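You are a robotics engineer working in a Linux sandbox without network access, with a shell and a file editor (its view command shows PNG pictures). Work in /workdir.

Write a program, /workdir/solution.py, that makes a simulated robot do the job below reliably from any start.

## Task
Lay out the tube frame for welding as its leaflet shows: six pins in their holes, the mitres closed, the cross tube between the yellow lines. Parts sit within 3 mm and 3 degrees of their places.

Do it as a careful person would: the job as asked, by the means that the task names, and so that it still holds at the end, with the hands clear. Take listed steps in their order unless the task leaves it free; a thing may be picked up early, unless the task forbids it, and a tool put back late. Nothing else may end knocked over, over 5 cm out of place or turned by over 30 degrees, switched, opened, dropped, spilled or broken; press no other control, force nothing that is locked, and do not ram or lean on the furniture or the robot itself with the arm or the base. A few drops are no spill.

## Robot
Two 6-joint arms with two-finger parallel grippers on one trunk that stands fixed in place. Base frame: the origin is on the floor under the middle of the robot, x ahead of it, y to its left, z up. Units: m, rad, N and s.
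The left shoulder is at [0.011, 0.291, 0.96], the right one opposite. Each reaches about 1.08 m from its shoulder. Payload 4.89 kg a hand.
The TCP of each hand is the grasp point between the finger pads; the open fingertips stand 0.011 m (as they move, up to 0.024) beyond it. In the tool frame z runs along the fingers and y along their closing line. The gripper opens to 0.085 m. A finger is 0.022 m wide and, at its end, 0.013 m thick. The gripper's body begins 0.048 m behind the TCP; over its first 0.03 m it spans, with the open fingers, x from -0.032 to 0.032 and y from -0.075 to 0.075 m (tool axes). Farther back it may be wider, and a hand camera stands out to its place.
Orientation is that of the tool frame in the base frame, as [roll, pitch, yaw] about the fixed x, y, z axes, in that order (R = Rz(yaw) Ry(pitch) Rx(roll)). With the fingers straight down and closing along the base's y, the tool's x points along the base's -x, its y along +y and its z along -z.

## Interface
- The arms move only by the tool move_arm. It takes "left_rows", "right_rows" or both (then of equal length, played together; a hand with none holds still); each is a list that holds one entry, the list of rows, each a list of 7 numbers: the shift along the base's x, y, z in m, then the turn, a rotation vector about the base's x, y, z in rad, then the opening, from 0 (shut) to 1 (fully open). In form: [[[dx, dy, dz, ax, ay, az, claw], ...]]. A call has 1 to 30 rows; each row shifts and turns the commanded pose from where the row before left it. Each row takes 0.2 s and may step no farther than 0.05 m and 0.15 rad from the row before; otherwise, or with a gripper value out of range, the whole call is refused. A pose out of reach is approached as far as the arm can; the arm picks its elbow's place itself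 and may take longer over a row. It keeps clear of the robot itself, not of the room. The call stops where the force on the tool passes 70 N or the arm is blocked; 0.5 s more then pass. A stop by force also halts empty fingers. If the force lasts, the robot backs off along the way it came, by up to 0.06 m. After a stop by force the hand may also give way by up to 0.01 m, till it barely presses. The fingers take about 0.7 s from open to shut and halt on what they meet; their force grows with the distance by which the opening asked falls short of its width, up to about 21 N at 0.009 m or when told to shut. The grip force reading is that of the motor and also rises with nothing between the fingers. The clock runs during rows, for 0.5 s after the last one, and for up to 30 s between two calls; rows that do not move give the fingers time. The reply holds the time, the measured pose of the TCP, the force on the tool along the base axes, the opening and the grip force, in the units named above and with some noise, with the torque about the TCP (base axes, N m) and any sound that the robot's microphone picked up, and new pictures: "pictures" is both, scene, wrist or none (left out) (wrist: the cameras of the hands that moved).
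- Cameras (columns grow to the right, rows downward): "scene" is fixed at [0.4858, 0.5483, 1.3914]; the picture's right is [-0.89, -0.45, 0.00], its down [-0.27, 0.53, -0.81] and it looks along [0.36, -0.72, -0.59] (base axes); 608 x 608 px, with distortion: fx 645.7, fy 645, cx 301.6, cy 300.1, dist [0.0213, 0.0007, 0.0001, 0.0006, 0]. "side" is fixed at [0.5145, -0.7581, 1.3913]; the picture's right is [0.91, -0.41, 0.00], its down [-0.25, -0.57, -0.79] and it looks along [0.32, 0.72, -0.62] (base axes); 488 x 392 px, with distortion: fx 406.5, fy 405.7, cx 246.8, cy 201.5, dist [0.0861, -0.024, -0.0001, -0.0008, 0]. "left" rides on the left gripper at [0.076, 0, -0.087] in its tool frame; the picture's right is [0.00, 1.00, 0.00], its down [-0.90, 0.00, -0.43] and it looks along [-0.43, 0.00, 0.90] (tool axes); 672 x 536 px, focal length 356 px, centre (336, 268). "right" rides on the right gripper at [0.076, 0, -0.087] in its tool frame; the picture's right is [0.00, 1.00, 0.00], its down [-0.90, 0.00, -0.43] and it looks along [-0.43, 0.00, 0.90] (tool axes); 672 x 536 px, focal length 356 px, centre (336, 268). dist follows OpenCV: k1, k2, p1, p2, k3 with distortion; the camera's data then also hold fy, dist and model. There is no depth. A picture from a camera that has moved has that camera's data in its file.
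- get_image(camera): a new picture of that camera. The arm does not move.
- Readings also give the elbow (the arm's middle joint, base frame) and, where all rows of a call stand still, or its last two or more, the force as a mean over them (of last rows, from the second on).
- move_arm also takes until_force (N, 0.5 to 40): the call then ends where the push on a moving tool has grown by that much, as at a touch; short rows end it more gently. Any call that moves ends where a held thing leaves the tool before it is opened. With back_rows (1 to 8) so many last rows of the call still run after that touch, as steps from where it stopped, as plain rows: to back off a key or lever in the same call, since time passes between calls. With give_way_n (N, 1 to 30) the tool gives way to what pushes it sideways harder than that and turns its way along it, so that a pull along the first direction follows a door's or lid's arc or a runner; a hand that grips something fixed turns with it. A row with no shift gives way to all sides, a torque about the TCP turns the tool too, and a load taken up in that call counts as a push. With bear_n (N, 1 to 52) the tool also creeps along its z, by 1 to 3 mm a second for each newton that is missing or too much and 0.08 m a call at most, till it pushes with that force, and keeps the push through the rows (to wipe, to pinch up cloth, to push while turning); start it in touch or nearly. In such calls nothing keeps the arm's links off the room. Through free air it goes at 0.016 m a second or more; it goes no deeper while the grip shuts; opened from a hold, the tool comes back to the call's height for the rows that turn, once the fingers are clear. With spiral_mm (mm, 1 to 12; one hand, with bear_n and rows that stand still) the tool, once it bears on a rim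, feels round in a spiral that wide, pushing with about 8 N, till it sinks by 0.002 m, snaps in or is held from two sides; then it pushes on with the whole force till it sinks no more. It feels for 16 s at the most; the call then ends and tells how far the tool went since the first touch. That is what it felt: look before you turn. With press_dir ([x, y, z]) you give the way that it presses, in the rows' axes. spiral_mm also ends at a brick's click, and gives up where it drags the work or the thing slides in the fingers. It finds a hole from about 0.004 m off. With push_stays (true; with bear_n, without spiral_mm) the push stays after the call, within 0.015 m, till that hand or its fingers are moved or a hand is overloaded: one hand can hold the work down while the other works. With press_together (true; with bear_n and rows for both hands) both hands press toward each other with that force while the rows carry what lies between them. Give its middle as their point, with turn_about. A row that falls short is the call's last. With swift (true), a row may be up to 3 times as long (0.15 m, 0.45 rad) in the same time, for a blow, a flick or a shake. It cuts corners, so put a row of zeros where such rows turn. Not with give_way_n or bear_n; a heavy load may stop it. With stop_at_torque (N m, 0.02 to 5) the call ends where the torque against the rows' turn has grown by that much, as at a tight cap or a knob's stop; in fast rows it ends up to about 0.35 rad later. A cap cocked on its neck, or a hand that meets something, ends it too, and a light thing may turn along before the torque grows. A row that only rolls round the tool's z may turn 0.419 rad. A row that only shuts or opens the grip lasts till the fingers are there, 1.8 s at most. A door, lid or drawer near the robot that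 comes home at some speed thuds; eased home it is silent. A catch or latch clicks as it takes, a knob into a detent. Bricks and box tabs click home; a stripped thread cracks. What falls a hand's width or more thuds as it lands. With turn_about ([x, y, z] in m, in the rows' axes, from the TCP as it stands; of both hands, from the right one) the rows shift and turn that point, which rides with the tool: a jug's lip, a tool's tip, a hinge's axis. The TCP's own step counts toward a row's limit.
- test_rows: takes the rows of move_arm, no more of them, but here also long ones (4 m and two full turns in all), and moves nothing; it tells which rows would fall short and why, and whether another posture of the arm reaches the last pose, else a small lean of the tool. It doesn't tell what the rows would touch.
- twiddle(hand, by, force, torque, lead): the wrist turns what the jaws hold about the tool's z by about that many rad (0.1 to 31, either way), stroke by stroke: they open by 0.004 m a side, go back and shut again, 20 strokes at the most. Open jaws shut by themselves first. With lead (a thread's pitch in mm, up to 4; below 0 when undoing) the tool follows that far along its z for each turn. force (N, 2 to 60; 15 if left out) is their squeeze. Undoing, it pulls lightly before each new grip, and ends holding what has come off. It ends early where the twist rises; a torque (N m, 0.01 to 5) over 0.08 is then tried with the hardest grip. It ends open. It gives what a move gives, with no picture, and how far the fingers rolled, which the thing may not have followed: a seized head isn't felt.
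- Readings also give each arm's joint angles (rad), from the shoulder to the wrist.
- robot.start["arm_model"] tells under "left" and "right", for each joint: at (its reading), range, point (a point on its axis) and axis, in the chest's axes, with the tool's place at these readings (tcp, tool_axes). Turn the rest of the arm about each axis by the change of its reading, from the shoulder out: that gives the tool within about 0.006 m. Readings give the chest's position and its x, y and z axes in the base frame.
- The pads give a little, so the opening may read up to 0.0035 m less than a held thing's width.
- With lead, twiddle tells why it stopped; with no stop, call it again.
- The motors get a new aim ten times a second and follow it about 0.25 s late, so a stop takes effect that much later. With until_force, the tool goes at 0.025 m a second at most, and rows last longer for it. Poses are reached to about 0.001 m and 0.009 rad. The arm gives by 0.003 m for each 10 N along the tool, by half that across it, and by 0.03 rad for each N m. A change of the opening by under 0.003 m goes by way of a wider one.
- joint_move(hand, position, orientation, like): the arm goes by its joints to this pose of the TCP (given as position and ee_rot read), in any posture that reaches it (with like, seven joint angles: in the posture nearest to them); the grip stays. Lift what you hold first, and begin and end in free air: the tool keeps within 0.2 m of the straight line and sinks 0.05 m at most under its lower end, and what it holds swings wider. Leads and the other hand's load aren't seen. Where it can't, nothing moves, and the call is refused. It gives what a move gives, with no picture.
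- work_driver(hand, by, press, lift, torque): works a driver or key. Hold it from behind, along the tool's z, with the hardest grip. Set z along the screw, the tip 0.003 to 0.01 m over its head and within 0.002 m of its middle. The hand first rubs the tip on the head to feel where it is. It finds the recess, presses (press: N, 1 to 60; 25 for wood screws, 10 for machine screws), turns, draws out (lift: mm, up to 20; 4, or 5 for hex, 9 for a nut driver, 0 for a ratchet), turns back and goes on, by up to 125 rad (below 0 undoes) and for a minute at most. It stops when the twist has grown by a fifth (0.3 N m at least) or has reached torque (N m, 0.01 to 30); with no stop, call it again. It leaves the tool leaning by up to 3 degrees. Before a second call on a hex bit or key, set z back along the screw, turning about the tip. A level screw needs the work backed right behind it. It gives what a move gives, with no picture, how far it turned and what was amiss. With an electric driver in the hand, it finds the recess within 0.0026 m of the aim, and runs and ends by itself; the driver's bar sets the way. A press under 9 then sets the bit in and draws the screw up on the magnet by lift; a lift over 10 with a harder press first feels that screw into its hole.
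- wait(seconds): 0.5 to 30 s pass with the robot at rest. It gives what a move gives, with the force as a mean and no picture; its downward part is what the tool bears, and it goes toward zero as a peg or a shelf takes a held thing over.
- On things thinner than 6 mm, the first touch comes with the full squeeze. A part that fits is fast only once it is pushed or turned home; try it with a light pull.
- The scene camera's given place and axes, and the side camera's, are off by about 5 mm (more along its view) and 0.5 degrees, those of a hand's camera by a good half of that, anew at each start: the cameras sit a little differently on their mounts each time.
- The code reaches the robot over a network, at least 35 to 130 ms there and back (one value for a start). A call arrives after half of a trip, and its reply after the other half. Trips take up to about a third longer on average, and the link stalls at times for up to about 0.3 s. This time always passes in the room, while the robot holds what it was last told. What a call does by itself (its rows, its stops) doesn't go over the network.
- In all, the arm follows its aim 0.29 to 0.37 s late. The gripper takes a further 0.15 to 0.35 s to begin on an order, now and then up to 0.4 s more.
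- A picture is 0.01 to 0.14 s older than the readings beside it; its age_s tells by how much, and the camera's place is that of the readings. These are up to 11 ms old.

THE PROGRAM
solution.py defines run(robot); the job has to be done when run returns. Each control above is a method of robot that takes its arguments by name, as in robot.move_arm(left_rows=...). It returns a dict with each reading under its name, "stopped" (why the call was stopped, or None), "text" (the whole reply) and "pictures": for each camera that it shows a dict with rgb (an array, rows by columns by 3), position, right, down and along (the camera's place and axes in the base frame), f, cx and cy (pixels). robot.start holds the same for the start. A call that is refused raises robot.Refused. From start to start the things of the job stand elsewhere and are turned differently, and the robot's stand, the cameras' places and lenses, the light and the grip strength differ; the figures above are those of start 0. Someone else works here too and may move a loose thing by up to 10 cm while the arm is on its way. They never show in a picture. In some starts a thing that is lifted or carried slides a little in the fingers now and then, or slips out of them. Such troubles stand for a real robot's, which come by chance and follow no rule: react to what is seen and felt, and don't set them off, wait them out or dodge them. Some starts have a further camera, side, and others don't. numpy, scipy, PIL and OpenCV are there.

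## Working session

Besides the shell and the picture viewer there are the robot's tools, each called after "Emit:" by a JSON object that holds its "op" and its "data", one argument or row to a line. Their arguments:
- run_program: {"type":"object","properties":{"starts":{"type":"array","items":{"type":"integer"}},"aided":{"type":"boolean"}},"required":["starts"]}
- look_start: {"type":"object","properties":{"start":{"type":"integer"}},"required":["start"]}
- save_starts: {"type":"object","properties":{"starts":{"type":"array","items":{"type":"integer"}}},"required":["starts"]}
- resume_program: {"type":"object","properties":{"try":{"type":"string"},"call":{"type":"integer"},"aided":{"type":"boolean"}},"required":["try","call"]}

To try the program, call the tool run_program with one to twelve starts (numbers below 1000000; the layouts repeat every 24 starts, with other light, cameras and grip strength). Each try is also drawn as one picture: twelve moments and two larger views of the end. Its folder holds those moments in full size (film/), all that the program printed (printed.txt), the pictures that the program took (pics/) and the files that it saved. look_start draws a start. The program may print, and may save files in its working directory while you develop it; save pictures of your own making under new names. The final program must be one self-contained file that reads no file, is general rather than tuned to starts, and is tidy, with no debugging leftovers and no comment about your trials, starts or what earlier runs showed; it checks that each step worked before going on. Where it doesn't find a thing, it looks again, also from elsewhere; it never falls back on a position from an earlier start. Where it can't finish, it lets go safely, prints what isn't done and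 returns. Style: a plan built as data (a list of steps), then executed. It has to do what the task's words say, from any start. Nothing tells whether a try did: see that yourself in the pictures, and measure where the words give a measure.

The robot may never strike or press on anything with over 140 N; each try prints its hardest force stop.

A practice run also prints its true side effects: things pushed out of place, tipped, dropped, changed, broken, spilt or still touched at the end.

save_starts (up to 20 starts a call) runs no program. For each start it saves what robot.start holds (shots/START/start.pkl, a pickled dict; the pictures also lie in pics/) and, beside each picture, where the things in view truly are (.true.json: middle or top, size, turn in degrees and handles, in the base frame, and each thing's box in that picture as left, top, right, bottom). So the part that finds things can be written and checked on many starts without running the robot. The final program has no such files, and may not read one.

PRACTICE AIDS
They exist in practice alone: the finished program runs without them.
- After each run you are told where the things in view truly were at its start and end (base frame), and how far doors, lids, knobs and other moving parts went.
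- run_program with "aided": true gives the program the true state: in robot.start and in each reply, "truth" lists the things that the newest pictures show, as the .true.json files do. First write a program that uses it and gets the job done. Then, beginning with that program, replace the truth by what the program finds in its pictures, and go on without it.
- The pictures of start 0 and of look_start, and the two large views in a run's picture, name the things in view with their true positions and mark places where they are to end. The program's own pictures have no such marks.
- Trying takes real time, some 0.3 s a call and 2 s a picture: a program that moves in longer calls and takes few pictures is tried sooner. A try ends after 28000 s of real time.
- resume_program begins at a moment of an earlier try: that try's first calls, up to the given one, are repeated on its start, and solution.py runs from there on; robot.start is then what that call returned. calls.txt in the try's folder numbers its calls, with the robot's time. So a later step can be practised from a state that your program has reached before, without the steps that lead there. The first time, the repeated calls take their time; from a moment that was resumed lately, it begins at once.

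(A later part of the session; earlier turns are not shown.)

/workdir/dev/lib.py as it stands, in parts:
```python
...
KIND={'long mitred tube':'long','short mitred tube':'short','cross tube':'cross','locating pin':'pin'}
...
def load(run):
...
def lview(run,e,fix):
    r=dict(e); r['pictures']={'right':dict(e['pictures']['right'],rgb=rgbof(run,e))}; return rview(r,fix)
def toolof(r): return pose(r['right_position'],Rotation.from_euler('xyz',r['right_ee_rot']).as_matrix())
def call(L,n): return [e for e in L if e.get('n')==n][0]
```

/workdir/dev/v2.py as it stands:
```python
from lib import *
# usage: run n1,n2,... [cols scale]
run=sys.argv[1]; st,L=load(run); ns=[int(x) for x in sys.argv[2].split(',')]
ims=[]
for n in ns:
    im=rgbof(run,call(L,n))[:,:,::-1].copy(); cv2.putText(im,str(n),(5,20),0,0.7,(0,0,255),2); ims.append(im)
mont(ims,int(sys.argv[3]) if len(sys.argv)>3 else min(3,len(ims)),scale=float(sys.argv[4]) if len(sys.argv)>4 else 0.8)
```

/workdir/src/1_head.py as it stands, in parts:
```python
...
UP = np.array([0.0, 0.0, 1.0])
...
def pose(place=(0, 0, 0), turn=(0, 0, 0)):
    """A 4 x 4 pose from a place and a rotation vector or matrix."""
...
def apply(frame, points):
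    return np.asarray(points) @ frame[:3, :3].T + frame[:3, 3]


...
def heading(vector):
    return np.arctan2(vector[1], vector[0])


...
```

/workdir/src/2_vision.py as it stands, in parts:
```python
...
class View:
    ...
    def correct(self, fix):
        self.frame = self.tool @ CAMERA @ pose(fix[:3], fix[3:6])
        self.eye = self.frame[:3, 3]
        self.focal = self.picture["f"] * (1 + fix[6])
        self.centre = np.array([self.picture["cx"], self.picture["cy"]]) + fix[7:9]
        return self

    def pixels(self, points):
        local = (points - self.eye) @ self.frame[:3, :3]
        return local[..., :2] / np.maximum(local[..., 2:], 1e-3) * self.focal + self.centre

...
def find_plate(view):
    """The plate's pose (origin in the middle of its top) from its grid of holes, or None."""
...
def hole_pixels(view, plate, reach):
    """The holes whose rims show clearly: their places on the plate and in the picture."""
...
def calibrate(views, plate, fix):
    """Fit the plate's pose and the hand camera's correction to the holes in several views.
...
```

```bash
cd /workdir; python3 dev/log.py 011_start3 notes | head -120; ls runs/011_start3
```

```text
9   # locate_plate  -> None [785.3 84.6 784.4]h0.22
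12   # update 10s n=11 gone:  new: pin1.00 pin1.00 pin1.00 pin1.00 pin0.67 pin0.67 short0.85 cross0.84 short0.82 long0.81 long0.81
38   # lay pin B1 -> None 
82   # lay pin E1 -> None 
129   # lay pin F2 -> None 
153   # lay pin A4 -> None 
180   # lay pin B5 -> None 
204   # lay pin E5 -> None 
233   # lay long row 5 -> None 
264   # lay long row 1 -> None 
293   # lay short column A -> None 
365   # lay short column F -> Failed('the part has turned too far in the fingers') 
374   # update 16s n=11 gone: cross[812.5 -269.4 752.4]h169.8/t0.0(0.84) pin[834.6 209.7 814.4]h0.0/t0.0(1.00) short[784.9 184.7 794.4]h-179.7/t0.0(0.91) new: cross[814.8 -274.7 746.8]h170.5/t2.7(0.62) pin[834.1 208.0 814.4]h0.0/t0.0(1.00) short[787.1 186.6 792.2]h179.9/t4.3(0.89) short[786.7 -16.1 792.1]h0.1/t1.3(0.76)
472   # lay short column A -> Failed('the part does not sit where it should') 
477   # update 1s n=11 gone: pin[834.1 208.0 814.4]h0.0/t0.0(1.00) pin[884.5 158.7 814.4]h0.0/t0.0(1.00) long[862.5 85.2 794.4]h90.1/t0.0(0.74) short[786.7 -16.1 792.1]h0.1/t1.3(0.76) short[788.1 187.0 794.4]h179.5/t0.0(0.73) new: pin[834.3 210.8 814.4]h0.0/t0.0(1.00) pin[884.8 161.1 814.4]h0.0/t0.0(1.00) long[862.3 86.8 794.4]h90.1/t0.0(0.80) short[786.2 -18.2 791.8]h0.2/t3.2(0.89) short[784.1 186.5 803.5]h179.9/t5.1(0.84)
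478   # lay short column A -> Failed('the part is no longer where it was') 
483   # update 20s n=11 gone: short[786.2 -18.2 791.8]h0.2/t3.2(0.89) new: short[787.9 -20.9 789.0]h2.6/t5.2(0.87) short[784.1 186.4 803.2]h179.9/t5.0(0.79)
484   # lay short column A -> Failed('the part is no longer where it was') 
489   # update 23s n=11 gone: pin[885.3 10.4 814.4]h0.0/t0.0(1.00) long[862.4 86.7 794.4]h90.1/t0.0(0.80) new: long[865.0 85.8 791.7]h89.5/t4.3(0.79) pin[739.8 -53.9 798.4]h0.0/t0.0(1.00) short[784.2 186.4 803.0]h179.9/t5.1(0.80)
489   # lay pin E5 -> Failed('no grip reaches the part') 
494   # update 16s n=10 gone: long[709.2 85.0 794.4]h-89.4/t0.0(0.85) short[787.7 -19.8 789.9]h1.8/t4.4(0.56) pin[739.8 -53.9 798.4]h0.0/t0.0(1.00) new: long[710.1 85.1 792.2]h-89.4/t3.9(0.84) short[784.8 85.2 773.7]h0.7/t98.8(0.69)
497   # update 21s n=11 gone: long[710.1 85.1 792.2]h-89.4/t3.9(0.84) short[783.7 187.0 802.8]h179.9/t6.4(0.63) short[784.8 85.2 773.7]h0.7/t98.8(0.69) new: long[708.8 84.1 792.3]h-89.5/t1.4(0.85) short[785.6 186.8 803.1]h179.7/t5.8(0.81) pin[885.7 10.9 814.4]h0.0/t0.0(0.67) short[787.0 -17.9 791.5]h0.2/t5.1(0.68)
527   # lay long row 5 -> None 
630   # lay long row 1 -> Failed('the part does not go in') 
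641   # update 8s n=11 gone: short[785.6 186.8 803.1]h179.7/t5.8(0.81) new: short[784.4 188.1 791.7]h-179.7/t5.2(0.70) long[765.5 85.0 771.2]h-179.7/t88.1(0.65)
641   # lay long row 1 -> Failed('no grip reaches the part') 
646   # update 3s n=11 gone: pin[834.6 209.2 814.4]h0.0/t0.0(0.67) short[784.4 188.1 791.7]h-179.7/t5.2(0.70) long[765.5 85.0 771.2]h-179.7/t88.1(0.65) new: short[785.7 188.7 791.2]h179.4/t5.3(0.89) long[765.7 87.1 774.2]h-179.8/t99.1(0.64) pin[831.8 209.2 806.7]h-136.6/t53.2(0.74)
646   # lay pin A4 -> Failed('no grip reaches the part') 
651   # update 0s n=11 gone: pin[685.2 160.2 814.4]h0.0/t0.0(0.67) short[785.7 188.7 791.2]h179.4/t5.3(0.89) new: pin[684.2 159.1 814.4]h0.0/t0.0(1.00) short[782.8 185.8 794.4]h-179.4/t0.0(0.66)
651   # lay pin A4 -> Failed('no grip reaches the part') 
656   # update 0s n=11 gone: pin[684.9 10.9 814.4]h0.0/t0.0(1.00) new: pin[684.2 9.5 814.4]h0.0/t0.0(1.00)
calls.txt
film
film.png
log.pkl
pics
printed.txt
solution.py
```

```bash
cd /workdir; python3 dev/log.py 011_start3 264 374 | cut -c1-220
```

```text
264 523s release/travel [709.5 82.4 879.3] y270 l18 F[-0.2 -0.0 0.0] o32.9 PIC
264   # refit  -> long[709.0 84.4 794.4]h-89.6/t0.0(0.91) 
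264   # lay long row 1 -> None 
265 531s pick/travel [744.7 -133.5 877.6] y112 l1 F[0.8 -0.9 -1.4] o32.2
266 534s pick/travel [758.8 -203.9 877.5] y178 l18 F[0.2 -0.5 -0.2] o32.2 PIC
266   # refit  -> short[763.3 -202.5 752.4]h-177.8/t0.0(0.88) 
267 538s lay/pick [754.4 -203.7 807.7] y178 l18 F[-0.1 0.2 -0.1] o32.2 PIC
267   # refit  -> short[763.3 -202.5 752.4]h-177.8/t0.0(0.88) 
268 541s lay/pick [759.1 -200.2 778.7] y178 l18 F[0.2 -0.1 -0.1] o32.2
269 542s pick/steer [758.8 -201.5 774.6] y178 l18 F[0.0 0.1 0.0] o32.2
270 543s pick/steer [759.6 -203.0 770.6] y178 l18 F[-0.1 0.1 0.2] o32.2
271 546s pick/set_jaws [759.5 -202.9 770.6] y178 l18 F[-0.3 0.0 0.0] o20.3 PIC <short [5 -0 -21] y178 t0>
272 548s pick/steer [760.1 -202.8 782.1] y178 l18 F[-0.1 0.1 -1.4] o20.3
273 549s pick/steer [759.8 -204.2 795.8] y178 l18 F[-0.2 -0.2 -1.8] o20.3
273   # pick  -> short[-1.7 -0.5 18.6]h-180.0/t162.1(0.86) 
274 554s carry/travel [781.2 186.9 877.2] y180 l18 F[0.3 0.4 -1.3] o20.3 PIC <short [4 0 -20] y-180 t0>
274   # check_hold  -> short[-1.7 -0.5 18.6]h179.9/t162.1(0.80) 
275 556s lower_into/travel [780.7 184.9 879.0] y180 l18 F[0.0 -0.1 -1.6] o20.3
276 558s put/lower_into [782.2 184.9 852.3] y180 l18 F[0.1 -0.0 -2.1] o20.3
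277 560s lower_into/steer [781.4 184.5 845.6] y180 l18 F[0.0 -0.1 -1.6] o20.3
278 561s lower_into/steer [781.5 184.8 841.8] y180 l18 F[-0.0 0.0 -1.9] o20.3
279 563s lower_into/steer [781.4 185.7 836.6] y180 l18 F[-0.1 0.0 -1.9] o20.3
280 564s lower_into/settle [780.3 185.0 836.8] y180 l18 F[-0.3 -0.1 -2.0] o20.3
281 566s lower_into/settle [780.9 185.9 837.0] y180 l18 F[-0.2 0.1 -1.5] o20.3
282 567s lower_into/settle [780.8 185.2 836.3] y180 l18 F[0.1 -0.2 -1.9] o20.3
283 569s lower_into/steer [780.7 185.1 833.2] y180 l18 F[0.1 -0.0 -1.8] o20.3
284 570s lower_into/steer [780.8 184.5 825.3] y180 l18 F[0.1 0.3 -1.5] o20.3
285 572s lower_into/steer [780.9 184.7 820.9] y180 l18 F[-0.1 -0.1 -1.6] o20.3
286 573s lower_into/steer [782.0 185.5 817.1] y180 l18 F[0.4 0.1 -1.7] o20.3
287 574s lower_into/steer [781.8 183.9 812.4] y180 l18 F[-0.5 0.2 -0.9] o20.3 STOP touch
288 575s lower_into/steer [781.9 184.0 812.4] y180 l18 F[-0.8 -0.7 8.7] o20.3 STOP touch
289 577s lay/put [781.9 184.0 812.4] y180 l18 F[-0.1 -0.2 0.2] o20.3 PIC <short [4 0 -20] y180 t0>
290 578s put/settle [781.1 184.3 812.7] y180 l18 F[0.0 0.3 -1.1] o20.3
291 580s release/set_jaws [780.8 183.8 812.6] y180 l18 F[-0.1 0.2 0.0] o32.5
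292 582s put/release [778.1 187.7 847.8] y180 l18 F[-0.3 -0.0 0.1] o32.5
293 583s release/travel [781.1 187.2 879.0] y180 l18 F[-0.2 -0.1 0.2] o32.5 PIC
293   # refit  -> short[784.9 184.7 794.4]h-179.7/t0.0(0.91) 
293   # lay short column A -> None 
294 590s pick/travel [746.4 -332.0 877.9] y2 l5 F[0.1 -0.6 0.1] o32.5 PIC
294   # refit  -> short[744.9 -333.3 752.4]h1.9/t0.0(0.87) 
295 594s lay/pick [745.2 -332.6 804.6] y2 l5 F[0.1 0.3 -0.3] o32.5 PIC
295   # refit  -> short[744.9 -333.4 752.4]h1.9/t0.0(0.81) 
296 597s lay/pick [746.1 -333.7 778.1] y2 l5 F[0.0 0.1 -0.3] o32.5
297 598s pick/steer [746.3 -333.5 774.3] y2 l5 F[0.0 0.0 0.2] o32.5
298 600s pick/steer [746.3 -334.5 769.7] y2 l5 F[0.3 -0.3 -0.2] o32.5
299 602s pick/set_jaws [746.3 -334.5 769.9] y2 l5 F[-0.2 0.1 0.5] o19.9 PIC <short [-1 -1 -20] y2 t0>
300 604s pick/steer [746.0 -334.7 783.0] y2 l5 F[-0.5 -0.2 -1.7] o19.9
301 605s pick/steer [746.8 -334.9 794.6] y1 l5 F[-0.2 -0.1 -1.6] o19.9
301   # pick  -> short[-0.2 -0.7 17.6]h180.0/t175.1(0.89) 
302 610s carry/travel [787.6 -14.5 877.6] y1 l5 F[0.1 0.0 -1.5] o19.9 PIC <short [-1 -0 -20] y0 t0>
302   # check_hold  -> short[0.4 -0.5 17.6]h179.7/t175.1(0.74) 
303 612s lower_into/travel [787.8 -15.6 878.8] y0 l5 F[0.0 -0.0 -1.6] o19.9
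304 614s put/lower_into [788.3 -15.6 848.9] y360 l5 F[0.1 0.2 -1.7] o19.9
305 616s lower_into/steer [788.2 -16.6 844.3] y360 l5 F[-0.1 -0.1 -1.6] o19.9
306 617s lower_into/steer [787.9 -14.5 840.3] y0 l5 F[0.1 -0.1 -1.4] o19.9
307 618s lower_into/steer [787.4 -15.3 835.7] y0 l5 F[0.5 -0.2 -1.6] o19.9
308 620s lower_into/settle [788.6 -15.9 835.2] y360 l5 F[0.3 -0.0 -1.8] o19.9
309 621s lower_into/settle [787.5 -15.7 837.1] y0 l5 F[-0.0 0.1 -1.5] o19.9
310 623s lower_into/settle [788.6 -16.0 836.6] y0 l5 F[-0.1 0.4 -1.6] o19.9
311 624s lower_into/steer [789.6 -15.9 832.1] y360 l5 F[0.1 -0.1 -1.8] o19.9
312 625s lower_into/steer [789.8 -15.9 831.7] y360 l5 F[-0.2 -0.8 -1.6] o19.9 STOP touch
313 627s carry/travel [786.2 -16.5 878.8] y360 l5 F[-0.2 -0.1 -1.3] o19.9 PIC <short [-1 -1 -20] y0 t1>
313   # check_hold  -> short[0.4 -0.6 17.6]h179.8/t175.1(0.77) 
314 629s lower_into/travel [789.9 -14.3 878.2] y0 l5 F[-0.0 -0.2 -1.4] o19.9
315 632s put/lower_into [787.7 -15.8 848.8] y0 l5 F[-0.1 0.1 -2.0] o19.9
316 633s lower_into/steer [789.7 -15.0 845.1] y0 l5 F[0.1 -0.2 -1.9] o19.9
317 634s lower_into/steer [787.4 -15.5 841.2] y0 l5 F[-0.1 0.1 -1.6] o19.9
318 636s lower_into/steer [790.8 -14.4 835.5] y0 l5 F[0.0 0.2 -1.8] o19.9
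319 637s lower_into/settle [789.4 -15.7 835.7] y0 l5 F[0.0 -0.3 -1.6] o19.9
320 638s lower_into/steer [788.6 -15.6 831.3] y0 l5 F[0.2 0.3 -1.7] o19.9
321 640s lower_into/steer [789.0 -15.4 830.8] y0 l5 F[-0.1 0.3 -1.4] o19.9 STOP touch
322 641s carry/travel [788.2 -13.1 878.8] y0 l5 F[-0.0 0.2 -1.7] o19.9 PIC <short [-1 0 -20] y0 t2>
322   # check_hold  -> short[-0.4 -0.5 17.6]h179.9/t175.1(0.80) 
323 643s lower_into/travel [786.2 -17.2 879.1] y0 l5 F[0.1 -0.3 -1.9] o19.9
324 646s put/lower_into [787.1 -14.0 849.4] y0 l5 F[-0.1 0.1 -1.8] o19.9
325 647s lower_into/steer [786.1 -13.8 844.5] y0 l5 F[-0.0 0.3 -1.8] o19.9
326 648s lower_into/steer [786.5 -15.9 840.6] y0 l5 F[-0.1 0.1 -1.7] o19.9
327 650s lower_into/steer [786.5 -16.1 835.9] y0 l5 F[-0.1 -0.1 -1.7] o19.9
328 651s lower_into/settle [786.4 -16.5 836.6] y0 l5 F[-0.1 -0.2 -1.8] o19.9
329 653s lower_into/settle [785.8 -14.8 835.4] y0 l5 F[-0.1 -0.2 -1.1] o19.9
330 654s lower_into/settle [785.7 -15.3 835.3] y0 l5 F[0.3 -0.1 -0.8] o19.9
331 656s lower_into/steer [785.8 -15.5 831.9] y360 l5 F[0.9 -0.5 1.5] o19.9
332 657s lower_into/steer [785.8 -14.8 825.0] y0 l5 F[0.9 0.3 1.1] o19.9
333 658s lower_into/steer [785.6 -14.9 823.3] y0 l5 F[0.2 1.0 3.4] o19.9 STOP touch
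334 660s carry/travel [786.1 -14.6 878.6] y0 l5 F[-0.1 0.2 -1.9] o19.9 PIC <short [-0 -0 -20] y0 t8>
334   # check_hold  -> short[1.0 -0.6 16.7]h179.7/t179.8(0.74) 
335 662s lower_into/travel [789.9 -15.0 878.5] y360 l-0 F[0.5 -0.1 -2.1] o19.9
336 665s put/lower_into [789.2 -15.3 849.1] y360 l-0 F[0.1 0.1 -1.8] o19.9
337 666s lower_into/steer [789.3 -15.6 844.5] y360 l0 F[-0.1 0.1 -1.6] o19.9
338 668s lower_into/steer [789.3 -15.5 838.8] y360 l-0 F[0.0 -0.2 -1.8] o19.9
339 669s lower_into/steer [789.5 -14.7 835.5] y0 l-0 F[-0.3 -0.0 -1.3] o19.9
340 671s lower_into/settle [789.4 -15.7 835.4] y360 l-0 F[-0.3 0.1 -1.1] o19.9
341 672s lower_into/steer [788.5 -15.2 830.3] y360 l-0 F[0.7 -0.3 1.2] o19.9
342 673s lower_into/steer [790.1 -16.1 824.8] y360 l-0 F[-0.6 0.6 1.6] o19.9
343 674s lower_into/steer [789.5 -16.2 822.7] y360 l0 F[0.9 -0.5 1.9] o19.9 STOP touch
344 676s carry/travel [787.9 -13.7 876.3] y360 l0 F[-0.0 -0.1 -1.6] o19.9 PIC <short [1 -0 -19] y0 t8>
344   # check_hold  -> short[1.2 -0.9 17.3]h179.9/t171.5(0.76) 
345 679s lower_into/travel [787.6 -15.0 879.6] y0 l8 F[-0.7 -0.1 -1.4] o19.9
346 681s put/lower_into [786.1 -14.7 849.4] y360 l8 F[-0.5 0.0 -2.0] o19.9
347 683s lower_into/steer [787.7 -15.5 845.7] y0 l9 F[-0.1 0.0 -1.5] o19.9
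348 684s lower_into/steer [786.9 -15.5 840.4] y0 l9 F[-0.1 0.2 -1.6] o19.9
349 685s lower_into/steer [788.1 -14.6 834.9] y360 l8 F[-0.0 0.0 -1.9] o19.9
350 687s lower_into/settle [788.7 -15.2 835.2] y0 l9 F[-0.0 0.4 -1.7] o19.9
351 688s lower_into/settle [787.7 -15.2 834.7] y0 l9 F[-0.1 0.0 -2.0] o19.9
352 690s lower_into/steer [787.9 -15.0 830.7] y0 l8 F[0.2 0.1 -1.5] o19.9
353 691s lower_into/steer [787.9 -14.8 830.1] y0 l9 F[0.1 -0.3 -1.9] o19.9 STOP touch
354 693s carry/travel [793.0 -13.7 877.7] y0 l9 F[0.1 -0.3 -2.0] o19.9 PIC <short [-2 -0 -19] y0 t4>
354   # check_hold  -> short[0.4 -0.7 17.2]h179.5/t171.5(0.75) 
355 695s lower_into/travel [791.1 -15.1 878.6] y360 l8 F[0.1 0.1 -1.4] o19.9
356 697s put/lower_into [790.8 -15.2 849.2] y360 l8 F[0.5 -0.1 -1.5] o19.9
357 698s lower_into/steer [791.0 -15.3 844.3] y360 l8 F[0.1 0.1 -1.6] o19.9
358 700s lower_into/steer [792.2 -15.5 840.8] y360 l8 F[0.4 -0.1 -1.5] o19.9
359 701s lower_into/steer [792.1 -16.2 836.3] y0 l9 F[-0.2 0.2 -0.7] o19.9
360 703s lower_into/settle [791.4 -15.1 835.6] y360 l8 F[-0.0 -0.6 0.5] o19.9
361 704s lower_into/settle [791.7 -15.0 835.8] y360 l9 F[-0.2 0.5 0.7] o19.9
362 706s lower_into/steer [792.1 -14.9 830.7] y359 l8 F[-0.9 0.1 0.6] o19.9
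363 707s lower_into/steer [791.3 -14.8 824.9] y359 l8 F[0.2 -0.1 1.1] o19.9
364 708s lower_into/steer [792.0 -15.4 822.2] y360 l9 F[-1.5 0.5 2.5] o19.9 STOP touch
365 710s carry/travel [788.9 -15.4 878.0] y360 l9 F[0.2 -0.1 -1.7] o19.9 PIC <short [-2 0 -19] y0 t8>
365   # check_hold  -> short[1.9 -0.4 14.3]h179.3/t158.8(0.82) 
365   # lay short column F -> Failed('the part has turned too far in the fingers') 
366 715s complete/let_go [787.6 -17.1 810.8] y360 l9 F[1.0 0.4 0.0] o19.9 STOP touch
367 717s release/set_jaws [787.6 -17.1 810.8] y360 l9 F[0.0 -0.0 -0.0] o32.3
368 718s let_go/release [785.9 -18.0 846.0] y360 l9 F[-0.3 0.1 0.7] o32.3
369 720s release/travel [788.5 -16.0 879.5] y360 l9 F[-0.6 -0.1 0.1] o32.3 PIC
370 722s complete/let_go [789.3 -16.6 910.0] y360 l9 F[-0.5 -0.2 0.5] o32.3
371 723s let_go/travel [789.3 -16.5 910.0] y360 l9 F[-0.1 0.0 0.1] o32.3
372 729s look/travel [725.6 59.1 962.2] y164 l19 F[-0.0 0.1 0.2] o85.1 PIC
373 731s look/travel [649.4 0.5 949.5] y160 l39 F[-0.4 -0.4 0.5] o85.1 PIC
374 734s look/travel [728.3 -64.7 973.6] y155 l7 F[-0.0 0.3 0.0] o85.1 PIC
374   # update 16s n=11 gone: cross[812.5 -269.4 752.4]h169.8/t0.0(0.84) pin[834.6 209.7 814.4]h0.0/t0.0(1.00) short[784.9 184.7 794.4]h-179.7/t0.0(0.91) new: cross[814.8 -274.7 746.8]h170.5/t2.7(0.62) pin[834.1 208.0 81
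```

```bash
cd /workdir/dev; cat > t_truth.py <<'E'
from lib import *
st,L=load(sys.argv[1])
for n in sys.argv[2].split(','):
    e=call(L,int(n)); print('---',n, toolof(e)[:3,3])
    for t in e.get('truth',[]):
        if t['name'] in KIND or 'plate' in t['name']: print(t['name'],t['centre'],t.get('yaw'),t.get('tilt'), t.get('size'))
E
python3 t_truth.py 011_start3 9,302,313,374; python3 v2.py 011_start3 293,302,313,334,369,374 3 0.8
```

```text
--- 9 [ 0.6707 -0.0266  0.8843]
locating pin [0.953, -0.119, 0.77] -89.0 0 [0.026, 0.026, 0.052]
locating pin [0.954, -0.173, 0.77] -89.0 0 [0.026, 0.026, 0.052]
locating pin [0.955, -0.227, 0.77] -89.0 0 [0.026, 0.026, 0.052]
locating pin [0.957, -0.281, 0.77] -89.0 0 [0.026, 0.026, 0.052]
locating pin [0.958, -0.335, 0.77] -89.0 0 [0.026, 0.026, 0.052]
locating pin [0.959, -0.389, 0.77] -89.0 0 [0.026, 0.026, 0.052]
long mitred tube [0.729, -0.123, 0.75] -176.0 0 [0.221, 0.02, 0.02]
short mitred tube [0.763, -0.203, 0.75] -178.0 0 [0.171, 0.02, 0.02]
short mitred tube [0.745, -0.333, 0.75] 2.0 0 [0.171, 0.02, 0.02]
long mitred tube [0.778, -0.379, 0.75] -4.0 0 [0.221, 0.02, 0.02]
cross tube [0.813, -0.27, 0.75] 169.0 0 [0.131, 0.02, 0.02]
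--- 302 [ 0.7876 -0.0145  0.8776]
locating pin [0.686, 0.16, 0.786] -68.0 0 [0.026, 0.026, 0.052]
locating pin [0.686, 0.01, 0.786] -68.0 0 [0.026, 0.026, 0.052]
locating pin [0.736, -0.04, 0.786] -67.0 0 [0.026, 0.026, 0.052]
locating pin [0.836, 0.21, 0.786] -59.0 0 [0.026, 0.026, 0.052]
locating pin [0.886, 0.16, 0.786] -19.0 0 [0.026, 0.026, 0.052]
locating pin [0.886, 0.01, 0.786] -58.0 0 [0.026, 0.026, 0.052]
long mitred tube [0.863, 0.086, 0.792] 90.0 0 [0.221, 0.02, 0.02]
short mitred tube [0.785, 0.184, 0.792] -180.0 0 [0.171, 0.02, 0.02]
short mitred tube [0.787, -0.015, 0.858] 0.0 0 [0.171, 0.02, 0.02]
long mitred tube [0.709, 0.084, 0.792] -90.0 0 [0.221, 0.02, 0.02]
cross tube [0.813, -0.27, 0.75] 169.0 0 [0.131, 0.02, 0.02]
--- 313 [ 0.7862 -0.0165  0.8788]
locating pin [0.686, 0.16, 0.786] -68.0 0 [0.026, 0.026, 0.052]
locating pin [0.686, 0.01, 0.786] -68.0 0 [0.026, 0.026, 0.052]
locating pin [0.736, -0.04, 0.786] -67.0 0 [0.026, 0.026, 0.052]
locating pin [0.836, 0.21, 0.786] -59.0 0 [0.026, 0.026, 0.052]
locating pin [0.886, 0.16, 0.786] -19.0 0 [0.026, 0.026, 0.052]
locating pin [0.886, 0.01, 0.786] -58.0 0 [0.026, 0.026, 0.052]
long mitred tube [0.863, 0.086, 0.792] 90.0 0 [0.221, 0.02, 0.02]
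short mitred tube [0.785, 0.184, 0.792] -180.0 0 [0.171, 0.02, 0.02]
short mitred tube [0.785, -0.017, 0.859] 0.0 1 [0.171, 0.02, 0.02]
long mitred tube [0.709, 0.084, 0.792] -90.0 0 [0.221, 0.02, 0.02]
cross tube [0.813, -0.27, 0.75] 169.0 0 [0.131, 0.02, 0.02]
--- 374 [ 0.7283 -0.0647  0.9736]
locating pin [0.686, 0.16, 0.786] -68.0 0 [0.026, 0.026, 0.052]
locating pin [0.686, 0.01, 0.786] -68.0 0 [0.026, 0.026, 0.052]
locating pin [0.736, -0.04, 0.786] -67.0 0 [0.026, 0.026, 0.052]
locating pin [0.836, 0.21, 0.786] -59.0 0 [0.026, 0.026, 0.052]
locating pin [0.886, 0.16, 0.786] -19.0 0 [0.026, 0.026, 0.052]
locating pin [0.886, 0.01, 0.786] -58.0 0 [0.026, 0.026, 0.052]
long mitred tube [0.863, 0.086, 0.792] 90.0 0 [0.221, 0.02, 0.02]
short mitred tube [0.785, 0.184, 0.792] -180.0 0 [0.171, 0.02, 0.02]
short mitred tube [0.786, -0.017, 0.792] 0.0 0 [0.171, 0.02, 0.02]
long mitred tube [0.709, 0.084, 0.792] -90.0 0 [0.221, 0.02, 0.02]
cross tube [0.813, -0.27, 0.75] 169.0 0 [0.131, 0.02, 0.02]
```

View /workdir/dev/a.png

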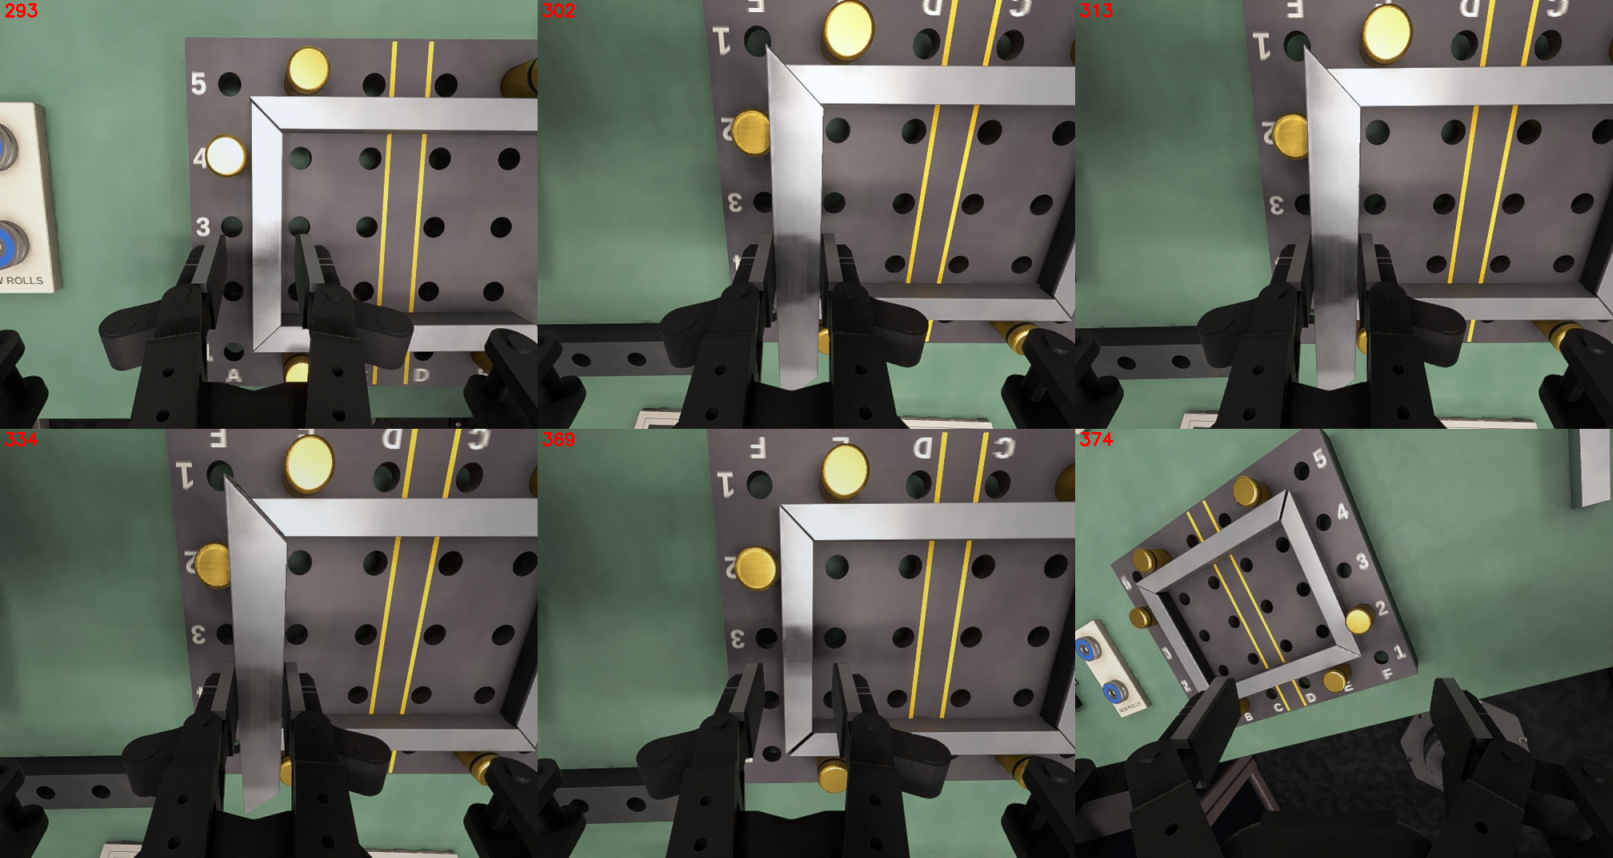

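```bash
cd /workdir/dev; cat > t_cal.py <<'E'
from lib import *
for run in sys.argv[1:]:
    st,L=load(run)
    n=[i for i,e in enumerate(L) if e.get('note')=='locate_plate'][0]
    es=[e for e in L[:n] if 'right' in e.get('pictures',{})]
    views=[lview(run,e,np.zeros(9)) for e in es]
    plate=find_plate(views[0])
    p,fix,count,miss=calibrate(views,plate,np.zeros(9))
    print(run,len(views),p[:3,3]*1000,np.degrees(heading(p[:,0])),'fix',fix[:3]*1000,np.degrees(fix[3:6]),fix[6:],count,miss)
    for v,e in zip(views,es):
        pl,px=hole_pixels(v.correct(fix),p,0.0015)
        d=v.pixels(apply(p,pl))-px
        print('   ',e['n'],len(pl),v.eye,np.round(d.mean(0),2),np.round(d.std(0),2),e['pictures']['right'].get('age_s'))
E
python3 t_cal.py 011_start3 011_start5 010_start3 010_start5; grep -n "CALIB" -A8 old/src_v1/1_head.py | head -30
```

```text
011_start3 8 [785.3448  84.6012 784.3657] 0.21943483288403687 fix [ 2.175   3.3379 -6.1169] [-0.3032  0.4749 -0.2228] [ 0.0001 -0.2644 -0.4017] 111 0.09093446669052696
    2 28 [0.6458 0.0319 1.0938] [0.07 0.13] [0.13 0.13] 0.045
    3 25 [0.6802 0.0808 0.9861] [ 0.02 -0.08] [0.05 0.09] 0.044
    4 23 [0.7825 0.0204 0.998 ] [-0.09  0.05] [0.14 0.08] 0.045
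    5 25 [0.7676 0.2151 0.9893] [0.29 1.75] [0.3  0.73] 0.016
    6 23 [ 0.7589 -0.0105  0.9935] [1.93 0.14] [0.28 0.07] 0.037
    7 24 [0.7852 0.1354 0.9969] [1.48 0.22] [0.16 0.16] 0.025
    8 28 [0.76   0.0768 1.104 ] [0.63 0.09] [0.15 0.15] 0.036
    9 19 [ 0.699  -0.032   1.0014] [ 1.6  -0.66] [0.13 0.12] 0.03
011_start5 8 [785.8525  84.9402 781.9746] 0.07915492887803521 fix [ 2.4538  0.6342 -2.5372] [ 0.1775 -0.1941 -0.1779] [-0.0001 -0.7081 -0.1456] 192 0.0855957821657114
    2 28 [0.6444 0.0343 1.0885] [ 0.09 -0.08] [0.08 0.06] 0.033
    3 25 [0.6851 0.0836 0.9838] [0.05 0.19] [0.13 0.11] 0.05
    4 22 [0.7902 0.0259 0.9932] [-0.09 -0.05] [0.06 0.07] 0.041
    5 27 [0.7745 0.2189 0.9833] [-0.16 -0.01] [0.09 0.09] 0.05
    7 22 [ 0.7664 -0.0071  0.9908] [-0.16 -0.04] [0.09 0.1 ] 0.046
    8 22 [0.7933 0.1386 0.9932] [ 0.12 -0.04] [0.11 0.12] 0.024
    9 28 [0.7645 0.0802 1.1051] [0.02 0.04] [0.07 0.07] 0.032
    10 18 [ 0.7138 -0.027   0.9893] [ 0.17 -0.01] [0.08 0.08] 0.028
010_start3 16 [785.9929  85.0086 781.9103] 0.05869406463972043 fix [ 2.8642  2.8558 -3.4861] [-0.2683  0.4254 -0.083 ] [-0.0006 -0.4375 -0.5604] 379 0.16006542780462496
    2 28 [0.6465 0.0326 1.0912] [-0.12  0.08] [0.16 0.14] 0.045
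    3 25 [0.6831 0.0828 0.9837] [-0.08 -0.28] [0.07 0.09] 0.017
    4 23 [0.782  0.0208 0.9941] [-0.45  0.05] [0.09 0.08] 0.018
    5 26 [0.7849 0.1583 0.9846] [ 0.02 -0.19] [0.14 0.14] 0.041
    6 23 [ 0.7571 -0.0116  0.9938] [-0.28  0.24] [0.07 0.13] 0.038
    7 24 [0.7847 0.1362 0.9931] [-0.14  0.21] [0.14 0.11] 0.033
    8 28 [0.7583 0.0777 1.1009] [-0.02  0.19] [0.07 0.08] 0.027
    9 18 [ 0.7002 -0.031   0.9972] [-0.13  0.12] [0.07 0.09] 0.045
    10 22 [ 0.6023 -0.1966  1.1418] [ 0.09 -0.04] [0.11 0.04] 0.035
    11 26 [0.687  0.0862 0.9853] [0.35 0.16] [0.13 0.11] 0.04
    12 22 [0.787  0.0288 0.9932] [0.01 0.17] [0.11 0.15] 0.021
    13 24 [0.7866 0.1685 0.9828] [-0.02  0.16] [0.23 0.18] 0.035
    14 23 [ 0.7639 -0.0035  0.994 ] [ 0.16 -0.03] [0.11 0.1 ] 0.035
    15 23 [0.7886 0.1431 0.9925] [ 0.17 -0.3 ] [0.1  0.06] 0.016
    16 28 [0.7623 0.0824 1.1018] [ 0.08 -0.31] [0.06 0.06] 0.033
    17 17 [ 0.7075 -0.0269  0.9914] [ 0.49 -0.43] [0.11 0.11] 0.027
010_start5 8 [785.9394  85.0894 781.7515] 0.028840860777705854 fix [ 2.5775  0.1808 -2.1443] [ 0.1875 -0.2244 -0.133 ] [-0.0005 -0.7632 -0.6842] 190 0.09374592945130189
    2 28 [0.6442 0.034  1.0885] [0.09 0.03] [0.07 0.04] 0.026
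    3 25 [0.688  0.0868 0.982 ] [0.04 0.03] [0.09 0.14] 0.052
    4 22 [0.7898 0.0287 0.9926] [0.   0.15] [0.12 0.12] 0.03
    5 22 [0.7895 0.165  0.9808] [-0.13  0.03] [0.18 0.2 ] 0.025
    6 23 [ 0.7642 -0.0048  0.9918] [ 0.1  -0.06] [0.16 0.13] 0.026
    7 22 [0.7928 0.1439 0.9905] [-0.16 -0.11] [0.11 0.08] 0.024
    8 28 [0.7661 0.0831 1.1027] [-0.07 -0.07] [0.07 0.07] 0.023
    9 19 [ 0.7086 -0.0246  0.994 ] [0.11 0.04] [0.08 0.08] 0.045
48:CALIBRATION_VIEWS = [
49-    (0.0, 0.0, 0.20, 180, -5), (0.0, -0.04, 0.21, 90, 25), (0.0, 0.03, 0.20, 90, -10), (-0.02, -0.03, 0.21, 270, 5),
50-    (0.03, 0.06, 0.21, 355, 28), (0.0, 0.0, 0.32, 355, 25), (-0.06, -0.11, 0.21, 355, 25),
51-]
52-SURVEY_VIEWS = [
53-    (-0.09, -0.36, 0.47, 342, 25), (0.13, -0.25, 0.30, 345, 28), (0.13, -0.42, 0.30, 335, 28),
54-    (-0.09, -0.10, 0.47, 350, 25), (0.0, -0.30, 0.45, 180, 0),
55-]
56-
```

```bash
cd /workdir/dev; cat > t_cal2.py <<'E'
from lib import *
def calibrate(views, plate, fix, reaches):
    spread = np.array([0.004] * 3 + [0.006] * 3 + [0.006, 1.5, 1.5])
    for reach in reaches:
        seen = [hole_pixels(view.correct(fix), plate, reach) for view in views]
        def misses(x):
            frame = pose(x[:3], UP * x[3])
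            rows = [(view.correct(x[4:]).pixels(apply(frame, places)) - pixels).ravel()
                    for view, (places, pixels) in zip(views, seen)]
            return np.concatenate(rows + [0.4 * x[4:] / spread])
        fit = least_squares(misses, np.r_[plate[:3, 3], heading(plate[:, 0]), fix], loss="soft_l1", f_scale=0.3, x_scale="jac")
        plate, fix = pose(fit.x[:3], UP * fit.x[3]), fit.x[4:]
        print('  ',reach,[len(s[0]) for s in seen],plate[:3,3]*1000,round(np.degrees(heading(plate[:,0])),2),fit.nfev,round(np.median(np.abs(fit.fun)),3))
    return plate, fix
for run in sys.argv[1:]:
    st,L=load(run)
    n=[i for i,e in enumerate(L) if e.get('note')=='locate_plate'][0]
    es=[e for e in L[:n] if 'right' in e.get('pictures',{})][:8]
    views=[lview(run,e,np.zeros(9)) for e in es]
    plate=find_plate(views[0]); print(run,plate[:3,3])
    calibrate(views,plate,np.zeros(9),(0.006,0.006,0.003,0.003,0.0015,0.0015))
E
python3 t_cal2.py 011_start3 011_start5 010_start{1,2,3,4,6,7,8}
```

```text
011_start3 [0.782 0.078 0.78 ]
   0.006 [24, 22, 0, 0, 0, 0, 0, 0] [783.7088  82.4978 784.5928] 0.14 18 0.064
   0.006 [25, 25, 18, 17, 17, 19, 23, 14] [786.0866  84.96   781.6581] 0.02 14 0.203
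   0.003 [28, 24, 23, 25, 23, 24, 28, 18] [786.1266  85.0001 781.6364] 0.0 5 0.16
   0.003 [28, 24, 23, 25, 23, 24, 28, 18] [786.1265  85.0003 781.6369] 0.0 3 0.162
   0.0015 [28, 25, 23, 25, 23, 24, 28, 18] [786.1273  85.0007 781.639 ] 0.0 3 0.163
   0.0015 [28, 25, 23, 25, 23, 24, 28, 18] [786.1273  85.0006 781.6394] 0.0 3 0.163
011_start5 [0.788 0.082 0.78 ]
   0.006 [24, 24, 15, 19, 19, 12, 16, 15] [785.8567  84.9186 781.9841] 0.06 17 0.093
   0.006 [28, 23, 22, 26, 22, 22, 28, 17] [785.8522  84.94   781.9755] 0.08 4 0.088
   0.003 [28, 25, 22, 26, 22, 22, 28, 18] [785.852   84.94   781.9735] 0.08 6 0.087
   0.003 [28, 25, 22, 26, 22, 22, 28, 18] [785.8517  84.9401 781.9741] 0.08 3 0.087
   0.0015 [28, 25, 22, 27, 22, 22, 28, 18] [785.8524  84.9402 781.9748] 0.08 3 0.086
   0.0015 [28, 25, 22, 27, 22, 22, 28, 18] [785.8525  84.9402 781.9747] 0.08 3 0.085
010_start1 [ 0.784 -0.014  0.79 ]
   0.006 [24, 22, 20, 22, 20, 23, 27, 19] [785.9488 -14.9433 781.9467] 0.03 16 0.119
   0.006 [26, 22, 21, 23, 22, 23, 28, 20] [785.956  -14.9484 781.8804] 0.03 4 0.111
   0.003 [28, 24, 21, 25, 24, 23, 28, 20] [785.9577 -14.9445 781.8746] 0.03 4 0.11
   0.003 [27, 24, 21, 25, 24, 23, 28, 20] [785.9574 -14.9443 781.8748] 0.03 3 0.109
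   0.0015 [28, 24, 21, 26, 24, 23, 28, 20] [785.9568 -14.9445 781.8782] 0.03 3 0.111
   0.0015 [28, 24, 21, 26, 24, 23, 28, 20] [785.9564 -14.9443 781.8797] 0.03 3 0.111
010_start2 [0.782 0.084 0.79 ]
   0.006 [22, 20, 17, 17, 11, 18, 22, 11] [785.8911  84.982  782.3319] 0.04 17 0.1
   0.006 [22, 22, 20, 21, 15, 23, 26, 14] [785.921   84.9943 782.2796] 0.03 4 0.106
   0.003 [28, 27, 21, 23, 24, 23, 28, 17] [785.9271  84.9982 782.2414] 0.03 4 0.106
   0.003 [28, 27, 21, 23, 24, 23, 28, 17] [785.927   84.9979 782.2418] 0.03 3 0.104
   0.0015 [28, 27, 21, 23, 24, 23, 28, 17] [785.9266  84.998  782.2442] 0.03 3 0.104
   0.0015 [28, 27, 21, 23, 24, 23, 28, 17] [785.9267  84.9981 782.2439] 0.03 3 0.105
010_start3 [0.782 0.078 0.78 ]
   0.006 [24, 22, 0, 0, 0, 0, 0, 0] [785.2332  82.1616 781.7182] -0.06 17 0.058
   0.006 [25, 23, 18, 20, 18, 19, 23, 15] [785.9618  84.9236 782.2684] 0.07 16 0.088
   0.003 [28, 24, 23, 25, 22, 24, 28, 18] [785.9931  84.9704 782.218 ] 0.07 5 0.099
   0.003 [28, 24, 23, 25, 23, 24, 28, 18] [785.9915  84.9699 782.2191] 0.07 4 0.099
   0.0015 [28, 25, 23, 26, 23, 24, 28, 18] [785.9911  84.9699 782.2219] 0.07 3 0.098
   0.0015 [28, 25, 23, 26, 23, 24, 28, 18] [785.991   84.9699 782.2216] 0.07 3 0.099
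010_start4 [0.786 0.084 0.78 ]
   0.006 [27, 21, 18, 20, 17, 22, 25, 16] [786.076   85.0023 781.7766] 0.05 14 0.18
   0.006 [27, 24, 21, 23, 21, 23, 28, 18] [786.0647  85.0048 781.7939] 0.05 4 0.178
   0.003 [28, 26, 21, 23, 22, 23, 28, 19] [786.0626  85.0041 781.8105] 0.05 5 0.172
   0.003 [28, 26, 21, 23, 22, 23, 28, 19] [786.0626  85.0042 781.8108] 0.05 3 0.172
   0.0015 [28, 27, 21, 23, 23, 23, 28, 19] [786.0578  85.0039 781.8238] 0.05 5 0.173
   0.0015 [28, 27, 21, 23, 23, 23, 28, 19] [786.0578  85.0041 781.8237] 0.05 3 0.175
010_start6 [0.79  0.084 0.78 ]
   0.006 [22, 21, 12, 15, 8, 6, 9, 3] [786.2832  84.9903 781.4384] -0.05 15 0.164
   0.006 [23, 22, 21, 22, 19, 19, 21, 17] [786.0975  85.0114 781.8445] 0.05 6 0.181
   0.003 [28, 27, 22, 22, 22, 20, 27, 18] [786.09    84.9998 781.8854] 0.06 4 0.176
   0.003 [28, 27, 22, 22, 22, 20, 27, 18] [786.0899  84.9998 781.8861] 0.06 3 0.176
   0.0015 [28, 27, 22, 22, 22, 20, 27, 18] [786.0902  84.9994 781.8844] 0.06 3 0.175
   0.0015 [28, 27, 22, 22, 22, 20, 27, 18] [786.0901  84.9994 781.8847] 0.06 3 0.175
010_start7 [0.786 0.034 0.78 ]
   0.006 [28, 22, 20, 22, 18, 21, 25, 14] [786.0039  34.9831 781.8894] -0.03 14 0.135
   0.006 [28, 23, 21, 24, 22, 23, 27, 17] [786.004   34.9836 781.9016] -0.03 4 0.135
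   0.003 [29, 24, 21, 24, 22, 23, 28, 17] [786.0045  34.9857 781.8982] -0.03 3 0.138
   0.003 [29, 24, 21, 24, 22, 23, 28, 17] [786.0049  34.9858 781.8973] -0.03 3 0.134
   0.0015 [29, 26, 21, 24, 23, 23, 28, 17] [786.0036  34.9851 781.8951] -0.03 3 0.133
   0.0015 [29, 26, 21, 24, 23, 23, 28, 17] [786.0033  34.985  781.8953] -0.03 3 0.135
010_start8 [0.788 0.088 0.78 ]
   0.006 [28, 24, 21, 16, 15, 8, 8, 10] [786.1502  85.0117 781.8517] -0.04 14 0.13
   0.006 [28, 24, 21, 22, 22, 19, 27, 19] [786.0947  85.0602 781.8047] -0.01 5 0.135
   0.003 [28, 24, 21, 22, 22, 20, 28, 19] [786.095   85.0622 781.7979] -0.01 4 0.136
   0.003 [28, 24, 21, 22, 22, 20, 28, 19] [786.0949  85.0622 781.798 ] -0.01 3 0.136
   0.0015 [28, 24, 21, 22, 23, 20, 28, 19] [786.0923  85.0623 781.8059] -0.01 3 0.136
   0.0015 [28, 24, 21, 22, 23, 20, 28, 19] [786.0924  85.0623 781.806 ] -0.01 3 0.136
```

```bash
cd /workdir; python3 dev/log.py 011_start5 notes | cut -c1-330 | head -60; cat runs/011_start5/printed.txt | head -30; grep -n "def insert\|def seat\|def put\|def place\|def lower" -A32 dev/old/src_v1/4_job.py | sed -n 1,120p
```

```text
10   # locate_plate  -> None [785.9 84.9 782.0]h0.08
13   # update 11s n=11 gone:  new: pin1.00 pin1.00 pin1.00 pin1.00 pin1.00 pin1.00 cross0.86 long0.85 long0.83 short0.83 short0.83
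38   # lay pin B1 -> None 
127   # lay pin E1 -> Failed('the part does not go in') 
136   # update 3s n=11 gone:  new: pin[697.3 9.7 805.6]h-178.2/t67.8(0.61)
243   # lay pin E1 -> Failed('the part does not go in') 
253   # update 3s n=11 gone: cross[752.6 -272.4 749.5]h-179.9/t1.9(0.85) short[779.9 -214.2 750.0]h179.7/t0.0(0.85) new: cross[753.2 -273.7 748.4]h-180.0/t2.0(0.86) short[780.8 -216.3 747.8]h179.4/t1.6(0.62) pin[796.2 84.8 787.0]h0.9/t102.2(0.85)
273   # update 3s n=11 gone: cross[753.2 -273.7 748.4]h-180.0/t2.0(0.86) short[780.8 -216.3 747.8]h179.4/t1.6(0.62) new: cross[752.8 -271.8 750.0]h178.9/t0.0(0.85) short[780.3 -214.3 750.0]h179.7/t0.0(0.84) pin[689.9 16.9 795.0]h-179.2/t90.0(0.74)
273   # lay pin E1 -> None 
299   # lay pin E1 -> None 
324   # lay pin F2 -> None 
349   # lay pin A4 -> None 
374   # lay pin B5 -> None 
466   # lay pin E5 -> Failed('the part does not go in') 
476   # update 5s n=11 gone:  new: pin[964.3 47.7 766.3]h-174.9/t63.3(0.71)
476   # lay pin E5 -> Failed('no grip reaches the part') 
481   # update 1s n=11 gone: pin[964.3 47.7 766.3]h-174.9/t63.3(0.71) new: pin[965.2 44.5 766.9]h-164.3/t62.5(0.71)
483   # lay pin E5 -> Failed('the part is no longer where it was') 
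488   # update 2s n=11 gone:  new: pin[964.4 49.4 764.6]h-178.3/t61.9(0.67)
488   # lay pin E5 -> Failed('no grip reaches the part') 
493   # update 3s n=9 gone: pin[686.1 9.7 812.0]h0.0/t0.0(1.00) pin[736.1 -40.2 812.0]h0.0/t0.0(1.00) pin[964.4 49.4 764.6]h-178.3/t61.9(0.67) new: pin[964.5 47.3 765.6]h-172.4/t62.6(0.72)
496   # update 2s n=10 gone: pin[964.5 47.3 765.6]h-172.4/t62.6(0.72) new: pin[963.9 44.6 764.7]h-166.2/t64.0(0.67) pin[736.7 -41.1 812.0]h0.0/t0.0(1.00)
499   # update 3s n=11 gone: short[780.6 -214.9 750.0]h179.7/t0.0(0.84) pin[885.9 158.6 812.0]h0.0/t0.0(1.00) new: short[780.9 -217.9 747.6]h-179.4/t1.9(0.73) pin[885.5 160.2 812.0]h0.0/t0.0(1.00) pin[686.1 9.7 812.0]h0.0/t0.0(1.00)
499   # lay pin E5 -> Failed('no grip reaches the part') 
504   # update 1s n=11 gone: short[780.9 -217.9 747.6]h-179.4/t1.9(0.73) new: short[780.4 -214.4 750.0]h179.7/t0.0(0.73)
504   # lay pin E5 -> Failed('no grip reaches the part') 
509   # update 1s n=11 gone: cross[752.7 -273.2 748.9]h-179.9/t2.1(0.86) new: cross[752.2 -271.6 750.0]h179.0/t0.0(0.84)
509   # lay pin E5 -> Failed('no grip reaches the part') 
514   # update 0s n=11 gone:  new: 
514   # lay pin E5 -> Failed('no grip reaches the part') 
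519   # update 3s n=11 gone: pin[735.7 -40.9 812.0]h0.0/t0.0(1.00) new: pin[731.0 -42.1 809.0]h-161.7/t26.3(0.78)
615   # lay pin F2 -> Failed('the part does not go in') 
625   # update 3s n=11 gone:  new: pin[719.3 -28.7 806.7]h143.3/t54.4(0.58)
741   # lay pin F2 -> Failed('the part does not go in') 
751   # update 3s n=11 gone: pin[834.5 207.9 812.0]h0.0/t0.0(1.00) new: pin[831.9 202.0 809.1]h-114.0/t33.0(0.76) pin[796.5 83.4 785.0]h-5.1/t99.5(0.76)
pin for E1: the part does not go in
pin for E1: the part does not go in
pin for E5: the part does not go in
pin for E5: no grip reaches the part
pin for E5: the part is no longer where it was
pin for E5: no grip reaches the part
pin for E5: no grip reaches the part
pin for E5: no grip reaches the part
pin for E5: no grip reaches the part
pin for E5: no grip reaches the part
pin for F2: the part does not go in
pin for F2: the part does not go in
Stopped: a step keeps going wrong
Not done: pin at F2, pin at A4, pin at E5, long at row 5, long at row 1, short at column A, short at column F, cross at yellow lines
212:    def put(self, held, target):
213-        hand, goal = self.hand, self.plate @ self.goal(target)
214-        _, tool = self.best_pose(held, goal, inverse(held.frame), False)
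215-        goal = tool @ held.frame
216-        hand.travel(shifted(tool, UP * 0.042), self.hover, picture=True)
217-        entry = {"long": 0.002, "short": -0.0007}.get(held.kind, 0.0)
218-        for attempt in range(5):
219-            held = self.in_hand(held, (0, 1, 2, 4, 5))
220-            tool = goal @ pose((0, entry, 0)) @ inverse(held.frame)
221-            hand.travel(raised(tool, hand.aim[2, 3]))
222-            hand.feel_to(shifted(tool, -UP * 0.006), 10 if held.kind == "pin" else 4, picture=True)
223-            if hand.tool[2, 3] < tool[2, 3] + 0.004:
224-                break
225-            hand.travel(shifted(hand.aim, UP * 0.005), picture=True)
226-        if held.kind != "pin":
227-            resting = hand.tool @ held.frame
228-            resting = pose((*resting[:2, 3], goal[2, 3]), UP * heading(resting[:, 0]))
229-            held = self.in_hand(Part(held.kind, inverse(hand.tool) @ resting), (0, 1, 5))
230-            for attempt in range(7):
231-                miss = inverse(goal) @ hand.tool @ held.frame
232-                if np.abs(miss[:2, 3]).max() < 0.0004 + 0.0001 * attempt and abs(heading(miss[:, 0])) < 0.005:
233-                    break
234-                tool = goal @ inverse(held.frame)
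235-                if np.linalg.norm((tool - hand.aim)[:2, 3]) < 0.001:
236-                    hand.play([shifted(tool, UP * 0.0015), tool])
237-                else:
238-                    hand.play([tool])
239-        hand.set_jaws(held.width + JAW_PLAY)
240-        hand.travel(raised(hand.aim, self.hover), picture=True)
241-        found = self.refit(self.view(), Part(held.kind, goal))
242-        self.laid[target] = found or Part(held.kind, goal)
243-
244-    def lay(self, kind, target):
```

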